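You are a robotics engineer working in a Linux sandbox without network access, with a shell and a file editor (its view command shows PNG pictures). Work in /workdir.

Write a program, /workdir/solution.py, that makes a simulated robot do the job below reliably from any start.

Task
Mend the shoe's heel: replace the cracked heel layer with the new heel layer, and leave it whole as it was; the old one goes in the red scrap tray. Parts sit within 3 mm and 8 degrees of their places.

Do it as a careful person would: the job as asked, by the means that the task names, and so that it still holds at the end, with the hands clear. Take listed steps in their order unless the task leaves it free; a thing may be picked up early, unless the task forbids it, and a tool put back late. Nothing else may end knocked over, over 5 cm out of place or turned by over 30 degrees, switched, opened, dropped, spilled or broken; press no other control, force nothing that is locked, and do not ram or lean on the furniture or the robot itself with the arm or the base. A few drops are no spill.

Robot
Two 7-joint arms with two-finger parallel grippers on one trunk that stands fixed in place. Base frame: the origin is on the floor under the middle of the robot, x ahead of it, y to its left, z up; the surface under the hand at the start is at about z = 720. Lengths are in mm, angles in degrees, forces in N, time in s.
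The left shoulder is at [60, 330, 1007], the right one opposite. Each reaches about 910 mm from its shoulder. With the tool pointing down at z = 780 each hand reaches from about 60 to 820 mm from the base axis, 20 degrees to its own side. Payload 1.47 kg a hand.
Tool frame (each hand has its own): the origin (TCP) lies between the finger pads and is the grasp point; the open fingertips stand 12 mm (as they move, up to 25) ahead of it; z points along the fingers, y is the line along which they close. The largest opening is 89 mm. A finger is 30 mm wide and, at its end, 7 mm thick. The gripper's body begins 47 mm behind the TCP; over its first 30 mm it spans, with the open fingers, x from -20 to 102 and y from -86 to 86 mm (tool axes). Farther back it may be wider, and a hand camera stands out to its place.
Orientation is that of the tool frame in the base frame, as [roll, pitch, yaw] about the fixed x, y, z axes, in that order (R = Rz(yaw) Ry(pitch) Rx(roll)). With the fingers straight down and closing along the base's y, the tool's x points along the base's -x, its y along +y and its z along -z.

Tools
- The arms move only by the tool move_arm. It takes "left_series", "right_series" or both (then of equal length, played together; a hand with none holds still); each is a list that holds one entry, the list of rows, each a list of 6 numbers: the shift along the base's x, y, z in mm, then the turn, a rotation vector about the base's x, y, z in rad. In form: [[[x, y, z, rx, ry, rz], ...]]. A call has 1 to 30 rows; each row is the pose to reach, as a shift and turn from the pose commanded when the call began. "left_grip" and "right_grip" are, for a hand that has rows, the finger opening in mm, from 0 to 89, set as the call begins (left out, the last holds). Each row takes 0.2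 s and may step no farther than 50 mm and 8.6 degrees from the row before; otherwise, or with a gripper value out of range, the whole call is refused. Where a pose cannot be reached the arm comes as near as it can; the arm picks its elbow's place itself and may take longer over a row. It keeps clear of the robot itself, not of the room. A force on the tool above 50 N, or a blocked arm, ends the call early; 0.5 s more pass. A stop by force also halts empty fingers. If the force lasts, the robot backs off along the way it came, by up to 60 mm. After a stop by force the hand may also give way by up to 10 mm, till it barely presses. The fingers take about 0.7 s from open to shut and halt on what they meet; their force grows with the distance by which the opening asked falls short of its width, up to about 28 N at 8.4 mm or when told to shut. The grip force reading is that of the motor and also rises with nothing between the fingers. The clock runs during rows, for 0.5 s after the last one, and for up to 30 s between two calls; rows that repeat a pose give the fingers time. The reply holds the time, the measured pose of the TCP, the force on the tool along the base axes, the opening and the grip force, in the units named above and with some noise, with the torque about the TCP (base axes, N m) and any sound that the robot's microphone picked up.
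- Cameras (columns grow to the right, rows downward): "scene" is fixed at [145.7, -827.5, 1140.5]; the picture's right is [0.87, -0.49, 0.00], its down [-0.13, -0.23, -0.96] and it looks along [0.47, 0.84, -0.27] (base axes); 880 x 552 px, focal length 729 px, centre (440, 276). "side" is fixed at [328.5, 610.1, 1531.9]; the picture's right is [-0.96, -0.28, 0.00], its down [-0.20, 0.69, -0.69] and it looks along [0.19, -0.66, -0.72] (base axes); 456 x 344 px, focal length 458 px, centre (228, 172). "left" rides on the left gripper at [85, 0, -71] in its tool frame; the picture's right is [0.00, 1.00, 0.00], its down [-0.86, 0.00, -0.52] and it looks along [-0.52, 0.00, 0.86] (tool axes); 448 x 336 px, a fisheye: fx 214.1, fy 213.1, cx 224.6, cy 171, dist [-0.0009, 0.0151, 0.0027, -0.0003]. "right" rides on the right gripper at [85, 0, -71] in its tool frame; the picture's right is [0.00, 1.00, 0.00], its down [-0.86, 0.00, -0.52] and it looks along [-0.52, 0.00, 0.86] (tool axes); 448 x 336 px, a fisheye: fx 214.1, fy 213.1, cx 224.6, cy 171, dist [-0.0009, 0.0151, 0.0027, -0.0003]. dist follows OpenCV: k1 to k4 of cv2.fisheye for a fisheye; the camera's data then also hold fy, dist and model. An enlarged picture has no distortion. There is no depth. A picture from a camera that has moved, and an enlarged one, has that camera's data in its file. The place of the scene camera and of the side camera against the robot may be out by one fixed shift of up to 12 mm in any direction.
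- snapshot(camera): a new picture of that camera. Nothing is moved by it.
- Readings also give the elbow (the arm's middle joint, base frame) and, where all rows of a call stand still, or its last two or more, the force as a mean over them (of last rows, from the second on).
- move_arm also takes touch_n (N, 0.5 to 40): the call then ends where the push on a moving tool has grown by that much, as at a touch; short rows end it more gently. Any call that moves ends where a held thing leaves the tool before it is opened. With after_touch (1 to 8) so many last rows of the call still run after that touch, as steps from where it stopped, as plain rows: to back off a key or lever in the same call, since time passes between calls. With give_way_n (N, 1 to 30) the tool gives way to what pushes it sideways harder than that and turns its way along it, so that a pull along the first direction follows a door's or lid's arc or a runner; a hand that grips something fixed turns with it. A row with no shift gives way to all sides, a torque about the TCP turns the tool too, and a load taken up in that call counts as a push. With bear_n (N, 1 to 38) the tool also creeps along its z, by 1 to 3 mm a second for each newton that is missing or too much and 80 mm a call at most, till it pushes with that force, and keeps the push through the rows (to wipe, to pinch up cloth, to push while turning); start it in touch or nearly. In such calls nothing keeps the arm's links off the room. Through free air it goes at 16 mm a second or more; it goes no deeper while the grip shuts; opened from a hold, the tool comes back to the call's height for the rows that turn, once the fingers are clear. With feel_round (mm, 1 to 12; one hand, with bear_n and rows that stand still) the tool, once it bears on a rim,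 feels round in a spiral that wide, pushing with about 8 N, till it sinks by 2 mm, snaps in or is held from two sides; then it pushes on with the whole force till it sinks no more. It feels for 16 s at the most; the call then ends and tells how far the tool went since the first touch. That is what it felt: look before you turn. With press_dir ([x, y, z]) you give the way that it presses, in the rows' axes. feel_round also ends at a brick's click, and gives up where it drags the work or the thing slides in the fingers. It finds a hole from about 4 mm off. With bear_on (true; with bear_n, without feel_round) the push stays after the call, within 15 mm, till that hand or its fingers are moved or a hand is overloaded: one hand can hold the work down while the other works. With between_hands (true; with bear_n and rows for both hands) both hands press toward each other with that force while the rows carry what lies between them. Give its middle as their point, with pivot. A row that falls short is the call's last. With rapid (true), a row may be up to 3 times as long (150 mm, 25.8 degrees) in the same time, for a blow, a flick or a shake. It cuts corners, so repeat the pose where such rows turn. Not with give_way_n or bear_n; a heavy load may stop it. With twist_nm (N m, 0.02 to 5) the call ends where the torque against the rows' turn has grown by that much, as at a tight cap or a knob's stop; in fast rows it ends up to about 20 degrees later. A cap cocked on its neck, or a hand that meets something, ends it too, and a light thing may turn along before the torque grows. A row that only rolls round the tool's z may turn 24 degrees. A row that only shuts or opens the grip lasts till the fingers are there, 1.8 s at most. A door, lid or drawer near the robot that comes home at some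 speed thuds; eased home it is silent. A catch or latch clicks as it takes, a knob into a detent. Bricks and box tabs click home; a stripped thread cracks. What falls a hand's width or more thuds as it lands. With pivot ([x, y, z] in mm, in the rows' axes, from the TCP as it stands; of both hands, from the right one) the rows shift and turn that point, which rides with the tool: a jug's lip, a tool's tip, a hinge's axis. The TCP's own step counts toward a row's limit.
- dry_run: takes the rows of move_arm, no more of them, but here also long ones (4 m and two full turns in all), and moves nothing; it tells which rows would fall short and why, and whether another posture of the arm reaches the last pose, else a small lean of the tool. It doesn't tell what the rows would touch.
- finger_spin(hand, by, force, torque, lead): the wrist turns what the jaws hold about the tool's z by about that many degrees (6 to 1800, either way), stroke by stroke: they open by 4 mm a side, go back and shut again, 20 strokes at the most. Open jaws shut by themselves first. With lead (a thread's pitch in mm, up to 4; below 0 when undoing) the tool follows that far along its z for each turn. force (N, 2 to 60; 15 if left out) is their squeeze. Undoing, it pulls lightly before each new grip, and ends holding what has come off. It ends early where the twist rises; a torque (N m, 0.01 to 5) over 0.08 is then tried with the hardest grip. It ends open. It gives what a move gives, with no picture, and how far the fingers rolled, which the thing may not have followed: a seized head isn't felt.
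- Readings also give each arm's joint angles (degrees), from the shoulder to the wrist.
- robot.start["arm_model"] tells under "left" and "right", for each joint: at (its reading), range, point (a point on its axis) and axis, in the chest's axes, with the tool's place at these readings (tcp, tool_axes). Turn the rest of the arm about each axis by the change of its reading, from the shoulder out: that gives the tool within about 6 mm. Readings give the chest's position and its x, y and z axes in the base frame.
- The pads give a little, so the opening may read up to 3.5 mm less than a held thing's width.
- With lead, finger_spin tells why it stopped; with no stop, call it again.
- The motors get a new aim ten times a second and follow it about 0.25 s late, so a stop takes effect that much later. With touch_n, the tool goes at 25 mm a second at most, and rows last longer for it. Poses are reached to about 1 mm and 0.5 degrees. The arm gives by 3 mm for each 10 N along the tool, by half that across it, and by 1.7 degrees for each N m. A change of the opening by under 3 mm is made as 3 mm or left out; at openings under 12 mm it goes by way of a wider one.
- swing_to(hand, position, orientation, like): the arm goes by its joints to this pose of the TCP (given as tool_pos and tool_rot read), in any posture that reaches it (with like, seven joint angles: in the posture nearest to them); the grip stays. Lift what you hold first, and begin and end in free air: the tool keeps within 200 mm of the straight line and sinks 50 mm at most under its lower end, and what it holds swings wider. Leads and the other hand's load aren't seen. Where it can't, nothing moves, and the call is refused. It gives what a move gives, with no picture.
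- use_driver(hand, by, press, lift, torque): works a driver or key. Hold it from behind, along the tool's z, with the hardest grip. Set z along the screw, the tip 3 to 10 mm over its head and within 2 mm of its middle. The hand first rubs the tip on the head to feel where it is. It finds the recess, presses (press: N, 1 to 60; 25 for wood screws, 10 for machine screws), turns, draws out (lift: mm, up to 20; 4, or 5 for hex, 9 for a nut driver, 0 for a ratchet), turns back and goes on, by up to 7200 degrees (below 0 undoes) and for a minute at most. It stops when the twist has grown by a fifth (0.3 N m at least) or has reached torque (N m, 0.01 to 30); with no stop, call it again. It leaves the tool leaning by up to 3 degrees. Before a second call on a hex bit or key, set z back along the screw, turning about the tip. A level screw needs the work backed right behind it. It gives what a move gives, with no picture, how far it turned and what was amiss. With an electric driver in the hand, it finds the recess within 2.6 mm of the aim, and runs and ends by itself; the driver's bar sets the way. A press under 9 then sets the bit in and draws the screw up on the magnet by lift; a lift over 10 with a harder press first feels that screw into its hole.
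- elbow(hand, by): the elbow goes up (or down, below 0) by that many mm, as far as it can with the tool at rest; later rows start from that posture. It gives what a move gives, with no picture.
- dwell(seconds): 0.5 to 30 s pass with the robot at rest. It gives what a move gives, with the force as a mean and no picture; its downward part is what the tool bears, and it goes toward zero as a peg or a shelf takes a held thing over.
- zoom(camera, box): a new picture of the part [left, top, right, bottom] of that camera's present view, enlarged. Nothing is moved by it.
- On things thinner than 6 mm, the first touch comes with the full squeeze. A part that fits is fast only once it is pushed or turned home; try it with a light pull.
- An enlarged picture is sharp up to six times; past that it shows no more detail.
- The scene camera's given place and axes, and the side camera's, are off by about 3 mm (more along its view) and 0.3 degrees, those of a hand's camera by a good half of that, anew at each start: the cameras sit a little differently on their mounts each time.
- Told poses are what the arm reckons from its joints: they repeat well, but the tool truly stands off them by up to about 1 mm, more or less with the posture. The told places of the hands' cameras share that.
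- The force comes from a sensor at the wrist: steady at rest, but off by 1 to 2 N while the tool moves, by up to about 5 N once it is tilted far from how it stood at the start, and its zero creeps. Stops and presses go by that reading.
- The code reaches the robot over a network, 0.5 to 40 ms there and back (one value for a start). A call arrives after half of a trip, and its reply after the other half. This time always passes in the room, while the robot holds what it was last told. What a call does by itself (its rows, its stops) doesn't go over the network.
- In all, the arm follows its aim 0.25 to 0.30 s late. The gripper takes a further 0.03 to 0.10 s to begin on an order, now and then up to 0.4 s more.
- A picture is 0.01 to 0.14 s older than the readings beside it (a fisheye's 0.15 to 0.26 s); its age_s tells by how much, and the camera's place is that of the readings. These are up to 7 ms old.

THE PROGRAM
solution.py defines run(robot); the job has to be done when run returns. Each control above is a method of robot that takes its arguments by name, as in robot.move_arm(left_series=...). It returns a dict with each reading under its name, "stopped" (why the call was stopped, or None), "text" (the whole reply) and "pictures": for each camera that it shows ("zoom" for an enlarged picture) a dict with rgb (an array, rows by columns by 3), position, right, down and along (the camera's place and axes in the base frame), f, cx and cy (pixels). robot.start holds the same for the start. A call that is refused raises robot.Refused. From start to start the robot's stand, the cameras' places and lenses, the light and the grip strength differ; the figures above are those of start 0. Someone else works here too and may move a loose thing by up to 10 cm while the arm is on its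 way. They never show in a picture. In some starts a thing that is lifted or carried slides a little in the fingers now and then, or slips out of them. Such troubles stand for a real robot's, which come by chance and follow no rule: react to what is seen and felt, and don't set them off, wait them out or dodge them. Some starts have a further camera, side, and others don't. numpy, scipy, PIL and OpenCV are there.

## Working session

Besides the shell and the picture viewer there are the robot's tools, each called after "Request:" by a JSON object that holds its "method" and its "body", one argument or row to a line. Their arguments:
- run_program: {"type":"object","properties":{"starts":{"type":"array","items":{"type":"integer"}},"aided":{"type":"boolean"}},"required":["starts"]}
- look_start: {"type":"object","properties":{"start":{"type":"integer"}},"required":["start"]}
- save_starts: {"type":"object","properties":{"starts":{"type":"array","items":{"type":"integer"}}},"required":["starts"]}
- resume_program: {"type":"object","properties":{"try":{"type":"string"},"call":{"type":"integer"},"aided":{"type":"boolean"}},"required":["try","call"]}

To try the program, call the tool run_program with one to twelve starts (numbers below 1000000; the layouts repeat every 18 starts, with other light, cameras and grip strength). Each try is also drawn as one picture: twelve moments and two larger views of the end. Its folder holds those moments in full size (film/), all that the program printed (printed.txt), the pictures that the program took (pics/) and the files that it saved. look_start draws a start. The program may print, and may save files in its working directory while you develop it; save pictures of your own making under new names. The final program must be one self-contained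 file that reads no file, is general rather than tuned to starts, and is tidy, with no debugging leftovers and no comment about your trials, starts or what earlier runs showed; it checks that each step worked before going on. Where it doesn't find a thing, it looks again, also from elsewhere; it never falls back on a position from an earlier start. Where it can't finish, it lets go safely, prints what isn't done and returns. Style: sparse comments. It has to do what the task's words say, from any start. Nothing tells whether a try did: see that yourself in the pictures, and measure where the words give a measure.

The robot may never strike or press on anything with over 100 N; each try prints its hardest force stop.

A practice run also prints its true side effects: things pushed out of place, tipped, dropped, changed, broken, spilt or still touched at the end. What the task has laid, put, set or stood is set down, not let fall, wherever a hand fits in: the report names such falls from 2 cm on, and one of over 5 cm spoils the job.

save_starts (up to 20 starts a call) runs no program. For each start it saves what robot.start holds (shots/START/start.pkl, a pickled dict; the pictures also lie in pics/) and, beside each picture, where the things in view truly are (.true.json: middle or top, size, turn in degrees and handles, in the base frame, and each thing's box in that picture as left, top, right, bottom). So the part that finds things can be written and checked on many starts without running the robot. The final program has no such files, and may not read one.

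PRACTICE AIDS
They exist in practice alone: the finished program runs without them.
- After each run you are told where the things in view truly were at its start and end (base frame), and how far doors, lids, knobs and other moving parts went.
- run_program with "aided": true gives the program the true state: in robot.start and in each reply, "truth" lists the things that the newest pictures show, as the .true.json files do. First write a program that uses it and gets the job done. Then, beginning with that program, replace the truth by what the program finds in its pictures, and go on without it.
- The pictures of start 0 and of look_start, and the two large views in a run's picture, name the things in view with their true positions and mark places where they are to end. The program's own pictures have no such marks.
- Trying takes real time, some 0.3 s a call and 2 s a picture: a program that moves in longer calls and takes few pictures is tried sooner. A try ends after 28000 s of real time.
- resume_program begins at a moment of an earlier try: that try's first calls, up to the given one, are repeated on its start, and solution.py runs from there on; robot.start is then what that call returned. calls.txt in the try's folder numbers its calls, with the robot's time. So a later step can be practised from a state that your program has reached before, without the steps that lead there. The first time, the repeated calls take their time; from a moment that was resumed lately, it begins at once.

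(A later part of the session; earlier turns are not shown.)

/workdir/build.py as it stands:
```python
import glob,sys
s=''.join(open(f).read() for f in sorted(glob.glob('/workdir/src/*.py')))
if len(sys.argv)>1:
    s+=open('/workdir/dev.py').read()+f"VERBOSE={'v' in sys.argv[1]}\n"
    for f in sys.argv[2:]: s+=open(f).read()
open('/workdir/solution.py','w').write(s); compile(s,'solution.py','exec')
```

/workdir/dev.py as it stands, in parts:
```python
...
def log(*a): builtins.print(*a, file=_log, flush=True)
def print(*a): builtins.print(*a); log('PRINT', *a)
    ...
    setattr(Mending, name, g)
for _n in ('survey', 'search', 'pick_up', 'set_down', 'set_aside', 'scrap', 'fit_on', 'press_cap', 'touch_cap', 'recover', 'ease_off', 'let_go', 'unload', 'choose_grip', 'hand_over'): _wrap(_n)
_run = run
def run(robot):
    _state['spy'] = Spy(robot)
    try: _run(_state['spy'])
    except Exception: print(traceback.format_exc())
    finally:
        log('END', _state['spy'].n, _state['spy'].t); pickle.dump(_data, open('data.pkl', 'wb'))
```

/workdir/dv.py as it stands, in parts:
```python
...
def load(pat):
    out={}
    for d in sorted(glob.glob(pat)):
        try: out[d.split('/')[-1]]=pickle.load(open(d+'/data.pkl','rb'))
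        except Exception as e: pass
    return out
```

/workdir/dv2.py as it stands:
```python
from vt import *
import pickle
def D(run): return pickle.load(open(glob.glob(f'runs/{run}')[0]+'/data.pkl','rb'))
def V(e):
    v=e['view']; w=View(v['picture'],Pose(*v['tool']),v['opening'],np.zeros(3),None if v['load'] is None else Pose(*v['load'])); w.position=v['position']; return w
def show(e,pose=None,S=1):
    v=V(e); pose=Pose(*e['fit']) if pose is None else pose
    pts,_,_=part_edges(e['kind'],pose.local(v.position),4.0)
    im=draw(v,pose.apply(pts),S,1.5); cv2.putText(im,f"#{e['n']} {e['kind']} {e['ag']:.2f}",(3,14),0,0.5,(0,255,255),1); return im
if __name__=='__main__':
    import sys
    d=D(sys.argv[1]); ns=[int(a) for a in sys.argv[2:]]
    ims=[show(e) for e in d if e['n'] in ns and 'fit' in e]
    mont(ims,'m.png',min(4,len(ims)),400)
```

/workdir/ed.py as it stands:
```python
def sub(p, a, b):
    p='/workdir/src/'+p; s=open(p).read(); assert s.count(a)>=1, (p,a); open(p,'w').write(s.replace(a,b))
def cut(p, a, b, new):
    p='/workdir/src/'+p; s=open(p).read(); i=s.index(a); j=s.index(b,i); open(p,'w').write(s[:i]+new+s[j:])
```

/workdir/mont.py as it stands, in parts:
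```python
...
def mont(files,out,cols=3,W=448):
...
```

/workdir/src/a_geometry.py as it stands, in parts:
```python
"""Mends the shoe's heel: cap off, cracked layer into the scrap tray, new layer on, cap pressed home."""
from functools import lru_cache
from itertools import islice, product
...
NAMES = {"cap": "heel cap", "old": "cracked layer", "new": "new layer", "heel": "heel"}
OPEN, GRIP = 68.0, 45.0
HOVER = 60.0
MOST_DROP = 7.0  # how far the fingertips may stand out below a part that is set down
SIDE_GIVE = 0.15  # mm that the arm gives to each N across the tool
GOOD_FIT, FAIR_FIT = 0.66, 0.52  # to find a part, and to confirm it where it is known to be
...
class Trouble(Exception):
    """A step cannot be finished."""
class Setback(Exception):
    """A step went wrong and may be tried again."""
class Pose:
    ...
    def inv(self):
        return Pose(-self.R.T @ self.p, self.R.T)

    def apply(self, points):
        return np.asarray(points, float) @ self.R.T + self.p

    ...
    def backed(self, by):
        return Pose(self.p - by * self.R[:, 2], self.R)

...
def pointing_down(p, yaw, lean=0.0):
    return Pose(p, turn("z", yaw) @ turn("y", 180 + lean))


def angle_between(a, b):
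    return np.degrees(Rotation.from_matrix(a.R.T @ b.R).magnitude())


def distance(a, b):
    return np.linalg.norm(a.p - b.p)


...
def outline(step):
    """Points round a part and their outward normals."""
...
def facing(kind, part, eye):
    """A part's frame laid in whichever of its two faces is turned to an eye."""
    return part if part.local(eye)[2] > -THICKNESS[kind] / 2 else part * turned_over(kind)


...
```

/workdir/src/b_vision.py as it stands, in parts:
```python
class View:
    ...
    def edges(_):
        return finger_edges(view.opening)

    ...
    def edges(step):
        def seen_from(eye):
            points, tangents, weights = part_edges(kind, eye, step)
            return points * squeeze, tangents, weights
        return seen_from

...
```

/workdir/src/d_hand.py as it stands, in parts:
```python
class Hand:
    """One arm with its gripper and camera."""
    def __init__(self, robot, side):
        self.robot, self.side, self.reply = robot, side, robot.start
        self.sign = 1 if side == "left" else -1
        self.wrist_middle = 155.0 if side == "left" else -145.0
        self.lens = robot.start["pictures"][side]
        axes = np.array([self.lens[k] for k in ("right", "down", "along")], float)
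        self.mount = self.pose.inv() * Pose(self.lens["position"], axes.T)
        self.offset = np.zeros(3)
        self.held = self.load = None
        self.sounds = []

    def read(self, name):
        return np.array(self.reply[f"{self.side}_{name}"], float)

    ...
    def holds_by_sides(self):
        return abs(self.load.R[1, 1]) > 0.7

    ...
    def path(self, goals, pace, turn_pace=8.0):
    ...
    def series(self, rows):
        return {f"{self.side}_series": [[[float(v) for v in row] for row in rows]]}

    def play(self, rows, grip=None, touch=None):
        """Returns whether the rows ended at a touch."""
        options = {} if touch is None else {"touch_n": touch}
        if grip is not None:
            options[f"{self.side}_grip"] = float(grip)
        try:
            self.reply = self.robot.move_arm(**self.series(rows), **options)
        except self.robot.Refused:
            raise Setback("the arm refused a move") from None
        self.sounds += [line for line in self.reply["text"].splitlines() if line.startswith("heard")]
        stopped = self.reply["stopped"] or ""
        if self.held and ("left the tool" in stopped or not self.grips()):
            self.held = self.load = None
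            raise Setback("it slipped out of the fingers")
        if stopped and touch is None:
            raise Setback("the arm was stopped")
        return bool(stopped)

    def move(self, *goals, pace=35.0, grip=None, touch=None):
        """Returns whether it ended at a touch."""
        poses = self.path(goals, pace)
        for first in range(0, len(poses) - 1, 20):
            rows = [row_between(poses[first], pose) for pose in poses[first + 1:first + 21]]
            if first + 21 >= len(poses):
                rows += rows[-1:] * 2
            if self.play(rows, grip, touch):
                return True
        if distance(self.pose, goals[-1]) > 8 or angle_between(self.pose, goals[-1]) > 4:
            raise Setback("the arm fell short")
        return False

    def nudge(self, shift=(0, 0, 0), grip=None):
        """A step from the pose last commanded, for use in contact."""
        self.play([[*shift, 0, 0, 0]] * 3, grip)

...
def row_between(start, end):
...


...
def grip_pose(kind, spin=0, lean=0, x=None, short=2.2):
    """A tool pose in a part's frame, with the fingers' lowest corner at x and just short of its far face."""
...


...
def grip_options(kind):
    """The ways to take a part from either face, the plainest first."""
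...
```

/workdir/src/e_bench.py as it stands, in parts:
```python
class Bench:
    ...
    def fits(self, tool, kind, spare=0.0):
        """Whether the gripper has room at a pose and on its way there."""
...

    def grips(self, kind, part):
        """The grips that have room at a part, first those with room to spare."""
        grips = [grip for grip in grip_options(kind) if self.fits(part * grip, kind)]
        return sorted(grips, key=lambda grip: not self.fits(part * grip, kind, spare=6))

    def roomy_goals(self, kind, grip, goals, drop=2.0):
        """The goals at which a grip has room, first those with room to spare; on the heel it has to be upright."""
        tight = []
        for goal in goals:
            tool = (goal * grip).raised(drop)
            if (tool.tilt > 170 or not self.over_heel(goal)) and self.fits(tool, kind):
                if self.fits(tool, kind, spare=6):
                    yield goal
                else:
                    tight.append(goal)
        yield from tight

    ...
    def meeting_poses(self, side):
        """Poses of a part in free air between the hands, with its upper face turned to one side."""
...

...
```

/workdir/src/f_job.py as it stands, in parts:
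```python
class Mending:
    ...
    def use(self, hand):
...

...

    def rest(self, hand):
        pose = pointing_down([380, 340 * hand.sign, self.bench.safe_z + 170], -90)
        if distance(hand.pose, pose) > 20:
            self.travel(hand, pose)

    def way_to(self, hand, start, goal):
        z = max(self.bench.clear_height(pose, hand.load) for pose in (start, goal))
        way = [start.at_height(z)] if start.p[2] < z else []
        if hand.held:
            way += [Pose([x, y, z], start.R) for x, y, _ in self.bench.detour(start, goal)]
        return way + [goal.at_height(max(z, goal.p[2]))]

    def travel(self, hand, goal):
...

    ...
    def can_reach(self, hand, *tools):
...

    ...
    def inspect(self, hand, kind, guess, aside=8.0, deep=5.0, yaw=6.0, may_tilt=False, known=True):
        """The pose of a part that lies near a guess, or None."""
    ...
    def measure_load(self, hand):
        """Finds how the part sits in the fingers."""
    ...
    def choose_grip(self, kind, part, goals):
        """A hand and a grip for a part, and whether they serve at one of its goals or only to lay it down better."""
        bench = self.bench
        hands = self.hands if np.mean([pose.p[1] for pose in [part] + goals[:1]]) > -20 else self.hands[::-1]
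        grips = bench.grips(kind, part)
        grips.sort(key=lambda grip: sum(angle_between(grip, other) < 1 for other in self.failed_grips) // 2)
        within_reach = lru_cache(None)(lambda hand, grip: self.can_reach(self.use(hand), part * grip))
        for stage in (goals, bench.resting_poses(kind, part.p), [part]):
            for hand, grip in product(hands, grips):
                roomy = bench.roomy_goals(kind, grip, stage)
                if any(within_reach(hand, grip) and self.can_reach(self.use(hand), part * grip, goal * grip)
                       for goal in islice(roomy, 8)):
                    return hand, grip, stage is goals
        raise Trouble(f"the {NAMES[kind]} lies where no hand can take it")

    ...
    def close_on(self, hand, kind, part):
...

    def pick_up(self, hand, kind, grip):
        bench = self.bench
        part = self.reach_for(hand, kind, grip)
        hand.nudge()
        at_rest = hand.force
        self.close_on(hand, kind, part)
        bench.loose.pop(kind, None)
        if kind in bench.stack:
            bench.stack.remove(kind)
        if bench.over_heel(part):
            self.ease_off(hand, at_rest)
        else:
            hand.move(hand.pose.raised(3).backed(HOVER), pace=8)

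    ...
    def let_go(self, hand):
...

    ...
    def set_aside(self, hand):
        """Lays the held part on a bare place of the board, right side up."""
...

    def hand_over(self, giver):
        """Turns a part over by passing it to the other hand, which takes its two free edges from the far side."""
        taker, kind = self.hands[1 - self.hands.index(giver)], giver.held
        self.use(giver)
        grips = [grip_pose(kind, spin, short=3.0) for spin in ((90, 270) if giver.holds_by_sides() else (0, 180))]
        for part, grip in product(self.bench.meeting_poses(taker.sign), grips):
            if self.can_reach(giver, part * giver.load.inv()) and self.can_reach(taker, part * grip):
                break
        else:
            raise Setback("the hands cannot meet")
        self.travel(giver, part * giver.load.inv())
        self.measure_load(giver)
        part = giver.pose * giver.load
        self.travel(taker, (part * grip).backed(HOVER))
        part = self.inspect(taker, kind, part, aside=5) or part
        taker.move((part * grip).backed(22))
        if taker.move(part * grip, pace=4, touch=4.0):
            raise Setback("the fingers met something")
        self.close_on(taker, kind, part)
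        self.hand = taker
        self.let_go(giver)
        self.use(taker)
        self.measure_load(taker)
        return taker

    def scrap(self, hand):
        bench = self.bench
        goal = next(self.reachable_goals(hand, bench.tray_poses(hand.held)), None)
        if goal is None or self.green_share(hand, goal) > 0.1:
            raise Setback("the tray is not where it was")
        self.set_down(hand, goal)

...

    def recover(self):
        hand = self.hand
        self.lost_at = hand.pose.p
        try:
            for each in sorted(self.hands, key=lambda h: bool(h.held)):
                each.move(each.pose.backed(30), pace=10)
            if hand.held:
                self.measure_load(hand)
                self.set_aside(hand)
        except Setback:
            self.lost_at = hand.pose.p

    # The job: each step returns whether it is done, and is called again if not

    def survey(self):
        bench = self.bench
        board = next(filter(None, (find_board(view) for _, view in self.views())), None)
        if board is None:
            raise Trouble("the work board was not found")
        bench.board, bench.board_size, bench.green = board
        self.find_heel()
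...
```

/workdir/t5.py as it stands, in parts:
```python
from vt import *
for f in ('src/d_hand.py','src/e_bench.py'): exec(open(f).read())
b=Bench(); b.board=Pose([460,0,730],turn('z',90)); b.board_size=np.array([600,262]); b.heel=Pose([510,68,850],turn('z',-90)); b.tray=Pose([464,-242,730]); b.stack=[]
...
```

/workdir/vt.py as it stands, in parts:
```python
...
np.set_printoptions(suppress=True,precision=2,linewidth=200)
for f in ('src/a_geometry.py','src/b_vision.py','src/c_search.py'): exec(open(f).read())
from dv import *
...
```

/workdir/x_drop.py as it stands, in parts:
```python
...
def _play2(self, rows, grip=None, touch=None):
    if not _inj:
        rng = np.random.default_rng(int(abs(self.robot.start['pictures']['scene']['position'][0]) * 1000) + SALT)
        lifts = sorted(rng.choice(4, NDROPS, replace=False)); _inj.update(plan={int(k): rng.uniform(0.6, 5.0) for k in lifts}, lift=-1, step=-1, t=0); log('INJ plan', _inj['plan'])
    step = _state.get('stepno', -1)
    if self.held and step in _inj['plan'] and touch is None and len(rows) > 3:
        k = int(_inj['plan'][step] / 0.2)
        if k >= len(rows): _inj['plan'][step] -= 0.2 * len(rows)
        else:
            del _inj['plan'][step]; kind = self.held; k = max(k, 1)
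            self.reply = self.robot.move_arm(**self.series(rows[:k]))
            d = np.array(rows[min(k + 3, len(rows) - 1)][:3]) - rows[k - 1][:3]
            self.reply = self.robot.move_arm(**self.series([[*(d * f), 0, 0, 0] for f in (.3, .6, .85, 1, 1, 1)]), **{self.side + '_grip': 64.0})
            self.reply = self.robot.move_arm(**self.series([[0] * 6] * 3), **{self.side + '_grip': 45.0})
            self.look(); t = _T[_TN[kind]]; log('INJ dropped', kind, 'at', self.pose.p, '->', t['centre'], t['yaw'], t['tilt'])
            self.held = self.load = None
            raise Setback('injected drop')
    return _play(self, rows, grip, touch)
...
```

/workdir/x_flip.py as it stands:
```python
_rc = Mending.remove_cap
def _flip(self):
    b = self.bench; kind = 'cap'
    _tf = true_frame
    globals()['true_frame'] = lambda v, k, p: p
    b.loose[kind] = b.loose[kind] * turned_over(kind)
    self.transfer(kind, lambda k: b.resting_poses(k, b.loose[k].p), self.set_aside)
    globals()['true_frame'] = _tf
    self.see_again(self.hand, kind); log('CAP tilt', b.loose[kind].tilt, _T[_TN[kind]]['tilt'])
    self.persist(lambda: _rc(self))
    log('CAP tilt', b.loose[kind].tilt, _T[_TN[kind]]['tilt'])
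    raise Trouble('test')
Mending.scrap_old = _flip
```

View /workdir/runs/030_start50/film.png

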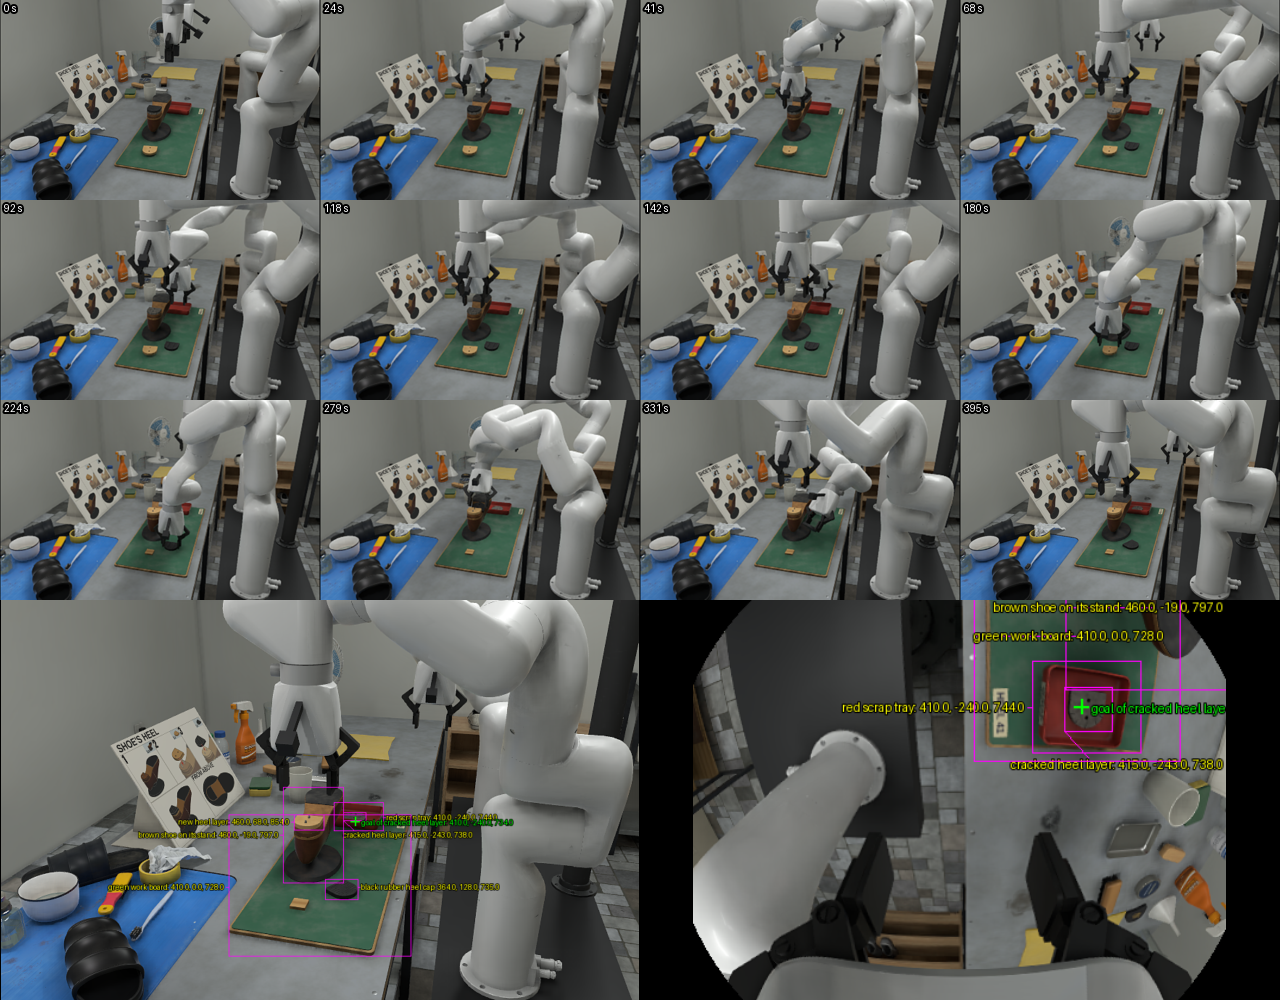

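```bash
cd /workdir && for f in $(grep -l "slipped out" runs/0{0,1,2}*/log.txt 2>/dev/null); do awk -v f=$f '/^pick_up/{pk=$0} /^(ease_off|fit_on|scrap|set_aside|set_down)/{st=$1" "$3} /left the tool/{sl=$0} /slipped out/{split(sl,a,"F "); printf "%s | %s | %s | %s", substr(f,6,12), substr(pk,9,28), st, a[1]; w=1} /^choose_grip/&&w{print " -> " $0; w=0} /Stopped/&&w{print " -> STOP"; w=0}' $f; done | sed 's/  */ /g; s/choose_grip #[0-9]* t[0-9.]*//' | cut -c1-150; grep -h "joint angles" -m2 start0/* 2>/dev/null | head -2
```

```text
015_start13/ | #73 t105.4 left new [ 4. 0 | fit_on t123.3 | #84 t125.4 l [453.5 99.7 936.1] 015_start9/l | #92 t132.8 left cap [ 4. 0 | fit_on t118.2 
018_start0/l | #92 t130.6 left new [ 4.9 | set_aside t150.2 | #104 t153.4 l [477.9 229. 913.8] ->  new [521.4 258.3 739.7] 
022_start0/l | #21 t27.8 left cap [ 4. 0. | set_down t45.7 | #34 t47.0 l [464.2 153.6 909.6] ->  cap [480. 137.7 740.7] 
027_start24/ | #155 t220.9 left new [ 4. | fit_on t237.6 | #166 t239.8 l [501.1 107.3 933.3] ->  new [499.8 147.2 738.5] 
027_start26/ | #55 t75.4 right old [ 4. 0 | ease_off t88.9 | #67 t95.0 r [459.5 64.2 896.4] ->  old [460.1 68.5 858.3] 
027_start26/ | #110 t155.9 left new [ 4. | fit_on t173.5 | #121 t175.2 l [446.9 151.7 921.6] ->  new [440.1 195.1 748.1] 
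027_start26/ | #130 t181.1 left new [14. | fit_on t173.5 | #139 t202.0 l [447.2 179.3 817.8] ->  new [442.2 191.1 745.9] 
028_start0/l | #27 t34.5 left cap [ 4. 0. | set_aside t52.7 | #41 t55.0 l [414.3 137.5 909. ] ->  cap [437.8 87.1 744.4] 
028_start24/ | #86 t117.2 left new [ 4. 0 | set_down t98.8 | #95 t133.4 l [490.7 196.1 824.3] ->  new [485.7 195.9 745.2] 
028_start37/ | #83 t114.2 left new [ 4. 0 | fit_on t130.9 | #94 t132.8 l [501.6 165.2 931.3] ->  new [546.7 210.9 738.9] 
```

```bash
cd /workdir && cat > solution.py <<'E'
import numpy as np
def run(robot):
    def show(tag, r): print(tag, r['time'], r['right_tool_pos'], r['right_tool_rot'], np.round(r['right_joint angles']), r['stopped'])
    show('start', robot.start)
    show('up', robot.move_arm(right_series=[[[0, -10*i, 45*i, 0, 0, 0] for i in range(1, 21)]]))
    show('down50', robot.move_arm(right_series=[[[0, 0, -50, 0, 0, 0]]*3]))
    for like in (robot.start['right_joint angles'],)*2:
        r = robot.swing_to(hand='right', position=[380, -340, 1056], orientation=[180, 0, 90], like=like); show('swing', r)
    print(r['text'][:150], list(r)[:6], r['right_elbow'])
    r = robot.swing_to(hand='left', position=[380, 340, 1056], orientation=[180, 0, 90], like=robot.start['left_joint angles']); print(r['time'], r['left_joint angles'], r['left_elbow'])
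    print([j['range'] for j in robot.start['arm_model']['right']['joints']] if 'joints' in robot.start['arm_model']['right'] else list(robot.start['arm_model']['right']))
E
grep -h "joint angles" shots/*/start.pkl -c 2>/dev/null | head -1; python3 - <<'E'
import pickle,glob,numpy as np
for f in sorted(glob.glob('/workdir/shots/*/start.pkl'))[:6]:
    s=pickle.load(open(f,'rb')); print(np.round(s['left_joint angles']),np.round(s['right_joint angles']))
E
```

```text
4
[  57.  -27.  -19.  115.   -9.   90. -141.] [  54.  -19.  -16.  118.   -5.   80. -140.]
[  84.  -40.  -46.  120.  -28.   90. -135.] [  58.  -23.  -19.  111.   -8.   91. -140.]
[  68.  -36.  -27.  116.  -15.   97. -136.] [  54.  -18.  -15.  119.   -5.   78. -140.]
[  37.  -22.  -15.  119.   -6.   82. -156.] [  83.  -28.  -49.  120.  -21.   80. -139.]
[  64.  -33.  -25.  117.  -13.   93. -138.] [  47.  -17.  -10.  108.   -3.   89. -142.]
[  36.  -13.  -10.  113.   -2.   79. -153.] [  83.  -30.  -48.  117.  -22.   84. -139.]
```

Request:
{"method": "run_program", "body": {
  "starts": [50],
  "aided": true
}}

```text
start 50: the program ran to its end; ended at 11 s after 5 calls; force stops 0; side effects: none; picture: runs/031_start50/film.png
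truly, at the start (base frame, mm): new heel layer middle [440.0, 201.0, 741.0], turned -82.0 degrees; black rubber heel cap middle [460.0, 68.0, 864.0], turned -90.0 degrees; cracked heel layer middle [460.0, 68.0, 854.0], turned -90.0 degrees; heel scrap top [410.0, -240.0, 734.0], turned -90.0 degrees; brown shoe on its stand middle [460.0, -19.0, 797.0], turned -90.0 degrees; red scrap tray middle [410.0, -240.0, 744.0], turned -90.0 degrees; green work board middle [410.0, 0.0, 728.0], turned -90.0 degrees
truly, at the end (base frame, mm): new heel layer middle [440.0, 201.0, 741.0], turned -82.0 degrees; black rubber heel cap middle [460.0, 68.0, 864.0], turned -90.0 degrees; cracked heel layer middle [460.0, 68.0, 854.0], turned -90.0 degrees; heel scrap top [410.0, -240.0, 734.0], turned -90.0 degrees; red scrap tray middle [410.0, -240.0, 744.0], turned -90.0 degrees; cream brush cup middle [610.0, -370.0, 768.0], turned -90.0 degrees; brown shoe on its stand middle [460.0, -19.0, 797.0], turned -90.0 degrees; steel dish for used swabs middle [600.0, -500.0, 729.0], turned -2.0 degrees
start 0.0 [369.0, -132.0, 1137.1] [180.0, 0.0, -180.0] [  60.  -22.  -21.  109.   -8.   92. -140.] None
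up 2.0 [369.0, -179.6, 1350.8] [-179.9, 0.1, -180.0] [  44.   13.  -33.   27.   11.  141. -160.] None
down50 3.5 [368.9, -179.7, 1300.9] [-179.8, 0.0, 180.0] [  66.   -9.  -32.   66.   -6.  122. -149.] None
swing 5.5 [379.6, -339.7, 1055.6] [-179.8, 0.0, 90.1] [  8. -31.  -7. 131.  -4.  80. -88.] None
swing 6.3 [380.4, -340.0, 1056.0] [-179.8, 0.0, 90.1] [  8. -31.  -7. 131.  -4.  80. -88.] None
time: 6.3
left_tool_pos: [367.5, 135.4, 1117.3]
left_tool_rot: [-180.0, 0.0, -180.0]
left_ft_force: [-0.1, 0.1, 0.1]
left_wrist_torque: [-0.01, -0.01, ['stopped', 'text', 'time', 'left_tool_pos', 'left_tool_rot', 'left_ft_force'] [-44.8, -350.9, 1285.1]
10.5 [-86.0, -64.8, 46.8, 126.6, 42.9, 104.2, 41.2] [81.0, 78.0, 1164.1]
['at', 'range', 'point', 'axis', 'slides', 'tcp', 'tool_axes']
```

```bash
cd /workdir && grep "fit cap #\(186\|198\|218\)" runs/030_start50/log.txt | cut -c1-120; python3 - <<'E'
from dv2 import *
d=D('030_start50')
ims=[]
for e in d:
    if e['n'] in (180,186,198,218) and 'fit' in e:
        ims.append(show(e)); 
        if e['n']==186: ims.append(show(e,Pose(*e['guess']))); print(e['guess'][0],np.round(e['guess'][1],2))
        if e['n']==218: print(e['fit'][0],np.round(e['fit'][1],2))
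mont(ims,'m.png',5,300)
E
```

```text
  fit cap #186 ag 0.44 [455.5  -0.3 842.1] yaw -105.7 tilt 160.6 ERR [ 0.5 -2.3 -9.9] 165.3 truetilt 161 gap [1.2 1.2 5.
  fit cap #186 ag 0.52 [455.3   0.6 842.2] yaw -89.0 tilt 160.6 ERR [ 0.3 -1.4 -9.8] -178.0 truetilt 161 gap [1.2 1.2 5.
  fit cap #186 ag 0.64 [460.6   0.  850.7] yaw 116.2 tilt 174.4 ERR [ 5.6 -2.  -1.3] 27.2 truetilt 161 gap [1.  1.4 5.4 
  fit cap #198 ag 0.36 [455.3  -3.5 841.9] yaw -128.9 tilt 159.0 ERR [  0.3  -5.5 -10.1] 142.1 truetilt 161 gap [1.2 1.3
  fit cap #198 ag 0.50 [455.2  -0.4 842.1] yaw -91.5 tilt 161.2 ERR [ 0.2 -2.4 -9.9] 179.5 truetilt 161 gap [1.2 1.2 5.2
  fit cap #198 ag 0.66 [460.6  -4.6 849. ] yaw 128.5 tilt 176.3 ERR [ 5.6 -6.6 -3. ] 39.5 truetilt 161 gap [1.  1.5 5.5 
  fit cap #218 ag 0.95 [455.9   0.5 841.5] yaw -84.7 tilt 160.6 ERR [  0.9  -1.5 -10.5] -173.7 truetilt 161 gap [0.9 1.5
[455.42   1.81 844.02] [[ 0.01  1.   -0.05]
 [ 0.94 -0.02 -0.33]
 [-0.33 -0.04 -0.94]]
[455.91   0.5  841.48] [[ 0.02  1.    0.01]
 [ 0.94 -0.01 -0.33]
 [-0.33  0.02 -0.94]]
```

View /workdir/m.png

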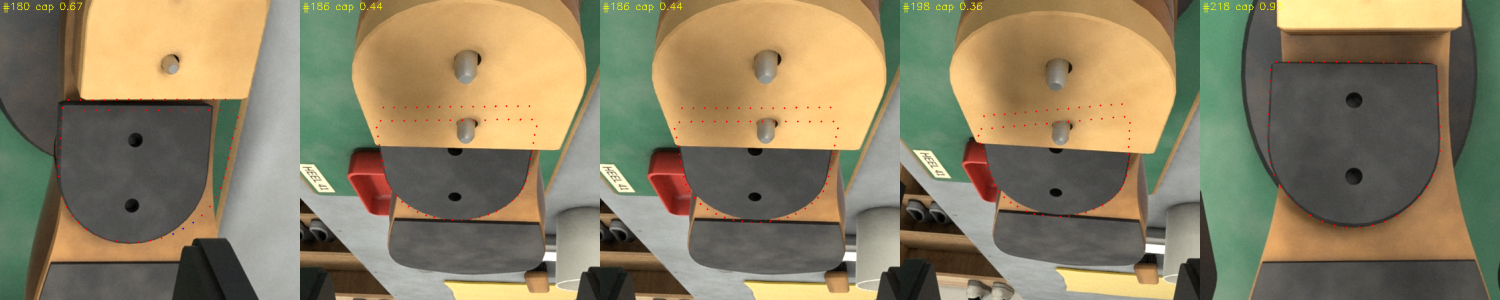

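```bash
cd /workdir && python3 - <<'E'
from ed import *
cut('d_hand.py','    def play(','    def nudge(','''    def take(self, reply):
        """Keeps a reply's readings and checks that the load is still there; returns whether the call was stopped."""
        self.reply = reply
        self.sounds += [line for line in reply["text"].splitlines() if line.startswith("heard")]
        if self.held and ("left the tool" in (reply["stopped"] or "") or not self.grips()):
            self.held = self.load = None
            raise Setback("it slipped out of the fingers")
        return bool(reply["stopped"])

    def play(self, rows, grip=None, touch=None):
        """Returns whether the rows ended at a touch."""
        options = {} if touch is None else {"touch_n": touch}
        if grip is not None:
            options[f"{self.side}_grip"] = float(grip)
        try:
            stopped = self.take(self.robot.move_arm(**self.series(rows), **options))
        except self.robot.Refused:
            raise Setback("the arm refused a move") from None
        if stopped and touch is None:
            raise Setback("the arm was stopped")
        return stopped

    def move(self, *goals, pace=35.0, grip=None, touch=None):
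        """Returns whether it ended at a touch."""
        poses = self.path(goals, pace)
        for first in range(0, len(poses) - 1, 20):
            rows = [row_between(poses[first], pose) for pose in poses[first + 1:first + 21]]
            if first + 21 >= len(poses):
                rows += rows[-1:] * 2
            if self.play(rows, grip, touch):
                return True
            reached = poses[min(first + 20, len(poses) - 1)]
            if first + 21 >= len(poses) and (distance(self.pose, reached) > 8 or angle_between(self.pose, reached) > 4):
                self.wound = True
                raise Setback("the arm fell short")
        return False

    def unwind(self):
        """Rises, and swings the arm back into the posture that it had at the start."""
        position, orientation, joints = (list(self.robot.start[f"{self.side}_{name}"])
                                         for name in ("tool_pos", "tool_rot", "joint angles"))
        rise = max(position[2] - 60 - self.pose.p[2], 0)
        self.play([[0, 0, z, 0, 0, 0] for z in np.linspace(0, rise, int(rise / 35) + 2)])
        self.wound = False
        with suppress(self.robot.Refused):
            self.take(self.robot.swing_to(hand=self.side, position=position, orientation=orientation, like=joints))

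''')
sub('d_hand.py','''            reached = poses[min(first + 20, len(poses) - 1)]
            if first + 21 >= len(poses) and (distance(self.pose, reached) > 8 or angle_between(self.pose, reached) > 4):
                self.wound = True
                raise Setback("the arm fell short")
''','''        if distance(self.pose, goals[-1]) > 8 or angle_between(self.pose, goals[-1]) > 4:
            self.wound = True
            raise Setback("the arm fell short")
''')
sub('d_hand.py','        self.sounds = []\n','        self.sounds = []\n        self.wound = False\n')
sub('a_geometry.py','from functools import','from contextlib import suppress\nfrom functools import')
sub('a_geometry.py','HOVER = 60.0\n','HOVER = 60.0\nEYE = np.array([85.0, 0.0, -71.0])  # a hand\'s camera in its tool frame\n')
cut('e_bench.py','    def grips(self','    def roomy_goals(','''    def in_sight(self, tool, kind, part):
        """Whether nothing on the table hides much of a part from the camera of a tool."""
        eye = tool.apply(EYE)
        rim = facing(kind, part, eye).apply(outline(15.0)[0])
        gaps = [self.gaps(rim + share * (eye - rim), kind) for share in np.linspace(0.06, 0.6, 10)]
        return (np.min(gaps, 0) > -1).mean() > 0.8

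    def grips(self, kind, part):
        """The grips that have room at a part, first those that keep it in sight and have room to spare."""
        grips = [grip for grip in grip_options(kind) if self.fits(part * grip, kind)]
        return sorted(grips, key=lambda grip: (not self.in_sight(part * grip, kind, part),
                                               not self.fits(part * grip, kind, spare=6)))

''')
cut('f_job.py','    def rest(self','    def way_to(','''    def rest(self, hand):
        pose = pointing_down([380, 340 * hand.sign, self.bench.safe_z + 170], -90)
        if hand.wound:
            hand.unwind()
        if distance(hand.pose, pose) > 20:
            self.travel(hand, pose)

''')
cut('f_job.py','    def hand_over(','    def scrap(','''    def meet(self, giver, taker):
        """Holds a part out between the hands; returns the other hand's grip on its two free edges."""
        self.rest(self.use(giver))
        spins = (90, 270) if giver.holds_by_sides() else (0, 180)
        for part, spin in product(self.bench.meeting_poses(taker.sign), spins):
            grip = grip_pose(giver.held, spin, short=3.0)
            if self.can_reach(giver, part * giver.load.inv()) and self.can_reach(taker, part * grip):
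                self.travel(giver, part * giver.load.inv())
                if self.can_reach(taker, part * grip):
                    return grip
        raise Setback("the hands cannot meet")

    def hand_over(self, giver):
        """Turns a part over by passing it to the other hand, which takes it from the far side."""
        taker, kind = self.hands[1 - self.hands.index(giver)], giver.held
        grip = self.meet(giver, taker)
        giver.wound = taker.wound = True
        self.measure_load(giver)
        part = giver.pose * giver.load
        self.travel(taker, (part * grip).backed(HOVER))
        part = self.inspect(taker, kind, part, aside=5) or part
        taker.move((part * grip).backed(22))
        if taker.move(part * grip, pace=4, touch=4.0):
            raise Setback("the fingers met something")
        self.close_on(taker, kind, part)
        self.hand = taker
        self.let_go(giver)
        taker.move(taker.pose.backed(2 * HOVER))
        self.rest(self.use(taker))
        self.measure_load(taker)
        return taker

''')
cut('f_job.py','    def recover(','    # The job','''    def recover(self):
        """Backs away, puts down what is held and straightens out the arms."""
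        hand = self.hand
        self.lost_at = hand.pose.p
        for each in sorted(self.hands, key=lambda h: bool(h.held)):
            with suppress(Setback):
                each.move(each.pose.backed(30), pace=10)
                if each.wound:
                    self.rest(each)
        if hand.held:
            try:
                self.measure_load(hand)
                self.set_aside(hand)
            except Setback:
                self.lost_at = self.hand.pose.p

''')
sub('f_job.py','''        raise Trouble(f"the {NAMES[kind]} lies where no hand can take it")''','''        bench.loose.pop(kind, None)
        for hand in hands:
            hand.wound = True
        raise Setback(f"the {NAMES[kind]} lies where no hand can take it")''')
E
sed -i "s/'hand_over')/'hand_over', 'meet')/" dev.py
cat >> dev.py <<'E'
_unw = Hand.unwind
def _unw2(self):
    j = self.read('joint angles'); _unw(self); log('  unwind', self.side, j.round(), '->', self.read('joint angles').round(), self.pose.p)
Hand.unwind = _unw2
E
python3 build.py q x_flip.py
```

```text
(no output)
```

Request:
{"method": "run_program", "body": {
  "starts": [1,50,3],
  "aided": true
}}

```text
start 1: the program ran to its end; ended at 304 s after 166 calls; force stops 0; side effects: none; picture: runs/032_start1/film.png
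truly, at the start (base frame, mm): new heel layer middle [490.0, 251.0, 741.0], turned -82.0 degrees; black rubber heel cap middle [510.0, 118.0, 864.0], turned -90.0 degrees; cracked heel layer middle [510.0, 118.0, 854.0], turned -90.0 degrees; heel scrap top [460.0, -190.0, 734.0], turned -90.0 degrees; brown shoe on its stand middle [510.0, 30.0, 797.0], turned -90.0 degrees; green work board middle [460.0, 50.0, 728.0], turned -90.0 degrees; red scrap tray middle [460.0, -190.0, 744.0], turned -90.0 degrees
truly, at the end (base frame, mm): new heel layer middle [490.0, 251.0, 741.0], turned -82.0 degrees; black rubber heel cap middle [375.0, -103.0, 735.0], turned -90.0 degrees; cracked heel layer middle [510.0, 118.0, 854.0], turned -90.0 degrees; heel scrap top [460.0, -190.0, 734.0], turned -90.0 degrees; red scrap tray middle [460.0, -190.0, 744.0], turned -90.0 degrees; cream brush cup middle [660.0, -320.0, 768.0], turned -90.0 degrees; brown shoe on its stand middle [510.0, 30.0, 797.0], turned -90.0 degrees; steel dish for used swabs middle [650.0, -450.0, 729.0], turned -2.0 degrees; green work board middle [460.0, 50.0, 728.0], turned -90.0 degrees
Stopped: test. Not done: put the cracked layer in the scrap tray; fit the new layer; press the cap home.

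start 50: the program ran to its end; ended at 296 s after 164 calls; force stops 0; side effects: none; picture: runs/032_start50/film.png
truly, at the start (base frame, mm): new heel layer middle [440.0, 201.0, 741.0], turned -82.0 degrees; black rubber heel cap middle [460.0, 68.0, 864.0], turned -90.0 degrees; cracked heel layer middle [460.0, 68.0, 854.0], turned -90.0 degrees; heel scrap top [410.0, -240.0, 734.0], turned -90.0 degrees; brown shoe on its stand middle [460.0, -19.0, 797.0], turned -90.0 degrees; red scrap tray middle [410.0, -240.0, 744.0], turned -90.0 degrees; green work board middle [410.0, 0.0, 728.0], turned -90.0 degrees
truly, at the end (base frame, mm): new heel layer middle [440.0, 201.0, 741.0], turned -82.0 degrees; black rubber heel cap middle [365.0, 139.0, 735.0], turned -90.0 degrees; cracked heel layer middle [460.0, 68.0, 854.0], turned -90.0 degrees; heel scrap top [410.0, -240.0, 734.0], turned -90.0 degrees; red scrap tray middle [410.0, -240.0, 744.0], turned -90.0 degrees; cream brush cup middle [610.0, -370.0, 768.0], turned -90.0 degrees; brown shoe on its stand middle [460.0, -19.0, 797.0], turned -90.0 degrees; steel dish for used swabs middle [600.0, -500.0, 729.0], turned -2.0 degrees
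Stopped: test. Not done: put the cracked layer in the scrap tray; fit the new layer; press the cap home.

start 3: the program ran to its end; ended at 340 s after 193 calls; force stops 0; side effects: none; picture: runs/032_start3/film.png
truly, at the start (base frame, mm): new heel layer middle [490.0, 201.0, 741.0], turned -82.0 degrees; black rubber heel cap middle [510.0, 68.0, 864.0], turned -90.0 degrees; cracked heel layer middle [510.0, 68.0, 854.0], turned -90.0 degrees; heel scrap top [460.0, -240.0, 734.0], turned -90.0 degrees; brown shoe on its stand middle [510.0, -20.0, 797.0], turned -90.0 degrees; red scrap tray middle [460.0, -240.0, 744.0], turned -90.0 degrees; green work board middle [460.0, 0.0, 728.0], turned -90.0 degrees
truly, at the end (base frame, mm): new heel layer middle [490.0, 201.0, 741.0], turned -82.0 degrees; black rubber heel cap middle [374.0, -152.0, 735.0], turned -180.0 degrees; cracked heel layer middle [510.0, 68.0, 854.0], turned -90.0 degrees; heel scrap top [460.0, -240.0, 734.0], turned -90.0 degrees; red scrap tray middle [460.0, -240.0, 744.0], turned -90.0 degrees; cream brush cup middle [660.0, -370.0, 768.0], turned -90.0 degrees; brown shoe on its stand middle [510.0, -20.0, 797.0], turned -90.0 degrees
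Setback: the fingers met something.
Setback: it is not where it was.
Stopped: test. Not done: put the cracked layer in the scrap tray; fit the new layer; press the cap home.
```

```bash
cd /workdir && for d in runs/032*; do echo $d $(grep -c dry $d/log.txt); grep -h "CAP tilt\|unwind\|^meet\|^set_down\|^unload\|PRINT\|^let_go" $d/log.txt | sed 's/  */ /g' | cut -c1-130 | tail -n +3; done | head -40
```

```text
runs/032_start1 0
meet #57 t78.0 left right
let_go #71 t108.5 left
 unwind left [ 122. -78. -100. 112. -156. -40. -21.] -> [ 82. -39. -46. 120. -27. 90. -136.] [ 402.2 227.4 1077. ]
 unwind right [ 11. 6. -20. 137. 84. 98. 37.] -> [ 57. -23. -19. 111. -8. 91. -140.] [ 366.2 -140.3 1132.2]
set_down #86 t141.6 right [ 375. -103. 740.1]
let_go #90 t151.6 right
CAP tilt 180.0 180
meet #106 t179.5 left right
let_go #120 t210.8 left
 unwind left [ 122. -78. -100. 111. -156. -41. -21.] -> [ 82. -39. -46. 120. -27. 90. -136.] [ 402.5 228. 1077. ]
 unwind right [ 5. 5. -14. 137. 83. 96. 38.] -> [ 56. -23. -18. 111. -7. 91. -141.] [ 366. -139.7 1132.9]
set_down #135 t244.6 right [ 375. -103. 740.1]
let_go #139 t254.6 right
set_down #158 t286.1 left [ 375. -103. 740.1]
let_go #162 t296.2 left
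CAP tilt 0.0 0
PRINT Stopped: test. Not done: put the cracked layer in the scrap tray; fit the new layer; press the cap home.
runs/032_start3 6
meet #57 t79.3 left right
let_go #71 t107.5 left
 unwind left [ 122. -79. -98. 111. -159. -40. -18.] -> [ 61. -29. -23. 118. -11. 90. -139.] [ 355.8 163.7 1114. ]
 unwind right [ 10. 6. -19. 136. 84. 98. 38.] -> [ 58. -23. -20. 113. -8. 89. -140.] [ 365.9 -138. 1117.7]
set_down #85 t138.9 right [ 375. -151. 740.5]
let_go #89 t149.1 right
CAP tilt 180.0 180
meet #105 t176.9 left right
let_go #119 t206.6 left
 unwind left [ 125. -78. -101. 106. -156. -43. -20.] -> [ 61. -29. -23. 118. -11. 90. -139.] [ 355.7 163.4 1114. ]
 unwind right [ 5. 5. -14. 137. 84. 96. 38.] -> [ 56. -23. -18. 114. -7. 89. -141.] [ 366.2 -138.6 1117.7]
set_down #134 t238.8 right [ 375. -151. 740.5]
let_go #138 t249.1 right
PRINT Setback: the fingers met something.
PRINT Setback: it is not where it was.
set_down #184 t319.6 left [ 375. -151. 740.5]
let_go #189 t331.8 left
CAP tilt 0.0 0
PRINT Stopped: test. Not done: put the cracked layer in the scrap tray; fit the new layer; press the cap home.
runs/032_start50 0
meet #56 t75.2 left right
```

```bash
cd /workdir && grep -B8 -A22 "met something" runs/032_start3/log.txt | sed 's/  */ /g; s/gap .*//' | cut -c1-150
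```

```text
 #138 t249.1 r [ 374.6 -151.9 754.1] F [-0.1 -0.7 1. ] w 54.0 20.9 [] stopped in row 9 (right hand): the force on the tool changed by as much as 
let_go #138 t249.1 right
 fit cap #141 ag 0.93 [ 375.2 -151.2 740.5] yaw 180.0 tilt 0.0 ERR [-0.8 -0.2 0.5] -0.0 truetilt 0 
choose_grip #141 t252.5 cap [ 375.2 -151.2 740.5] 
 dry left hand would fall short: row 20, 21, 22, 23 (row 20: joint 2, 7 at its end (1 is at the shoulder); short by 9.0 mm and 63.0 degrees; another p
pick_up #146 t259.1 left cap [23. 0. 14.6]
 fit cap #149 ag 0.93 [ 377. -150.3 741.3] yaw 179.8 tilt 0.0 ERR [1. 0.7 1.3] -0.2 truetilt 0 
 #151 t272.7 l [ 354. -151.3 759.3] F [-0.1 0.6 0.8] w 68.4 0.3 [] stopped in row 8 (left hand): the force on the tool changed by as much as w
PRINT Setback: the fingers met something.
recover #151 t272.7
choose_grip #153 t276.3 cap [ 376.7 -150.3 740.5] 
pick_up #156 t279.7 left cap [23. 0. 14.6]
 fit cap #158 ag 0.32 [ 378.1 -138.1 732.7] yaw 179.8 tilt 0.0 ERR [-2.9 -8.1 -7.3] -0.2 truetilt 0 
 fit cap #158 ag 0.44 [ 375.3 -133. 730.6] yaw 179.8 tilt 5.1 ERR [-5.7 -3. -9.4] -0.2 truetilt 0 
 fit cap #158 ag 0.35 [ 369. -143.4 742.7] yaw 170.4 tilt 31.9 ERR [-12. -13.4 2.7] -9.6 truetilt 0 
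PRINT Setback: it is not where it was.
recover #158 t281.0
search #160 t285.0 cap 
 fit cap #165 ag 0.95 [ 380.5 -130.3 741. ] yaw 179.9 tilt 0.0 ERR [-0.5 -0.3 1. ] -0.1 truetilt 0 
choose_grip #165 t291.9 cap [ 380.7 -130.4 740.5] 
 dry left hand would fall short: row 12, 13, 14, 15, 16, 17, 18, 19, 20 (row 12: joint 7 at its end (1 is at the shoulder); short by 6.0 mm and 74.0 d
 dry left hand would fall short: row 12, 13, 14, 15, 16, 17, 18, 19, 20 (row 12: joint 7 at its end (1 is at the shoulder); short by 6.0 mm and 74.0 d
 dry left hand would fall short: row 20, 21, 22, 23 (row 20: joint 7 at its end (1 is at the shoulder); short by 8.0 mm and 58.0 degrees; another post
pick_up #171 t296.7 left cap [ 6.7 0. 18.1]
 fit cap #174 ag 0.92 [ 382.3 -128.9 740.9] yaw 179.7 tilt 0.0 ERR [1.3 1.1 0.9] -0.3 truetilt 0 
 fit cap #177 ag 0.84 [ 382.4 -128.5 740.7] yaw 179.7 tilt 0.0 ERR [1.4 1.5 0.7] -0.3 truetilt 0 
 fit cap #177 ag 0.86 [ 382.3 -128.5 740.9] yaw 179.8 tilt 0.6 ERR [1.3 1.5 0.9] -0.2 truetilt 0 
 fit cap #177 ag 0.86 [ 382.8 -128.4 736.6] yaw 179.8 tilt 10.5 ERR [ 1.8 1.6 -3.4] -0.2 truetilt 0 
set_aside #180 t316.6 left
 dry left hand would fall short: row 12, 13, 14, 15, 16, 17, 18, 19, 20 (row 12: the arm would meet the other arm; short by 5.0 mm and 8.0 degrees; an
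set_down #184 t319.6 left [ 375. -151. 740.5]
```

```bash
cd /workdir && sed -i 's/^SALT, NDROPS = .*/SALT, NDROPS = 1, 4/; s/rng.uniform(0.6, 5.0)/rng.uniform(0.4, 3.6)/' x_drop.py && sed -i "s/except Exception: print(traceback.format_exc())/except Exception: log(traceback.format_exc()); print('CRASH')/" dev.py && python3 build.py q x_drop.py
```

```text
(no output)
```

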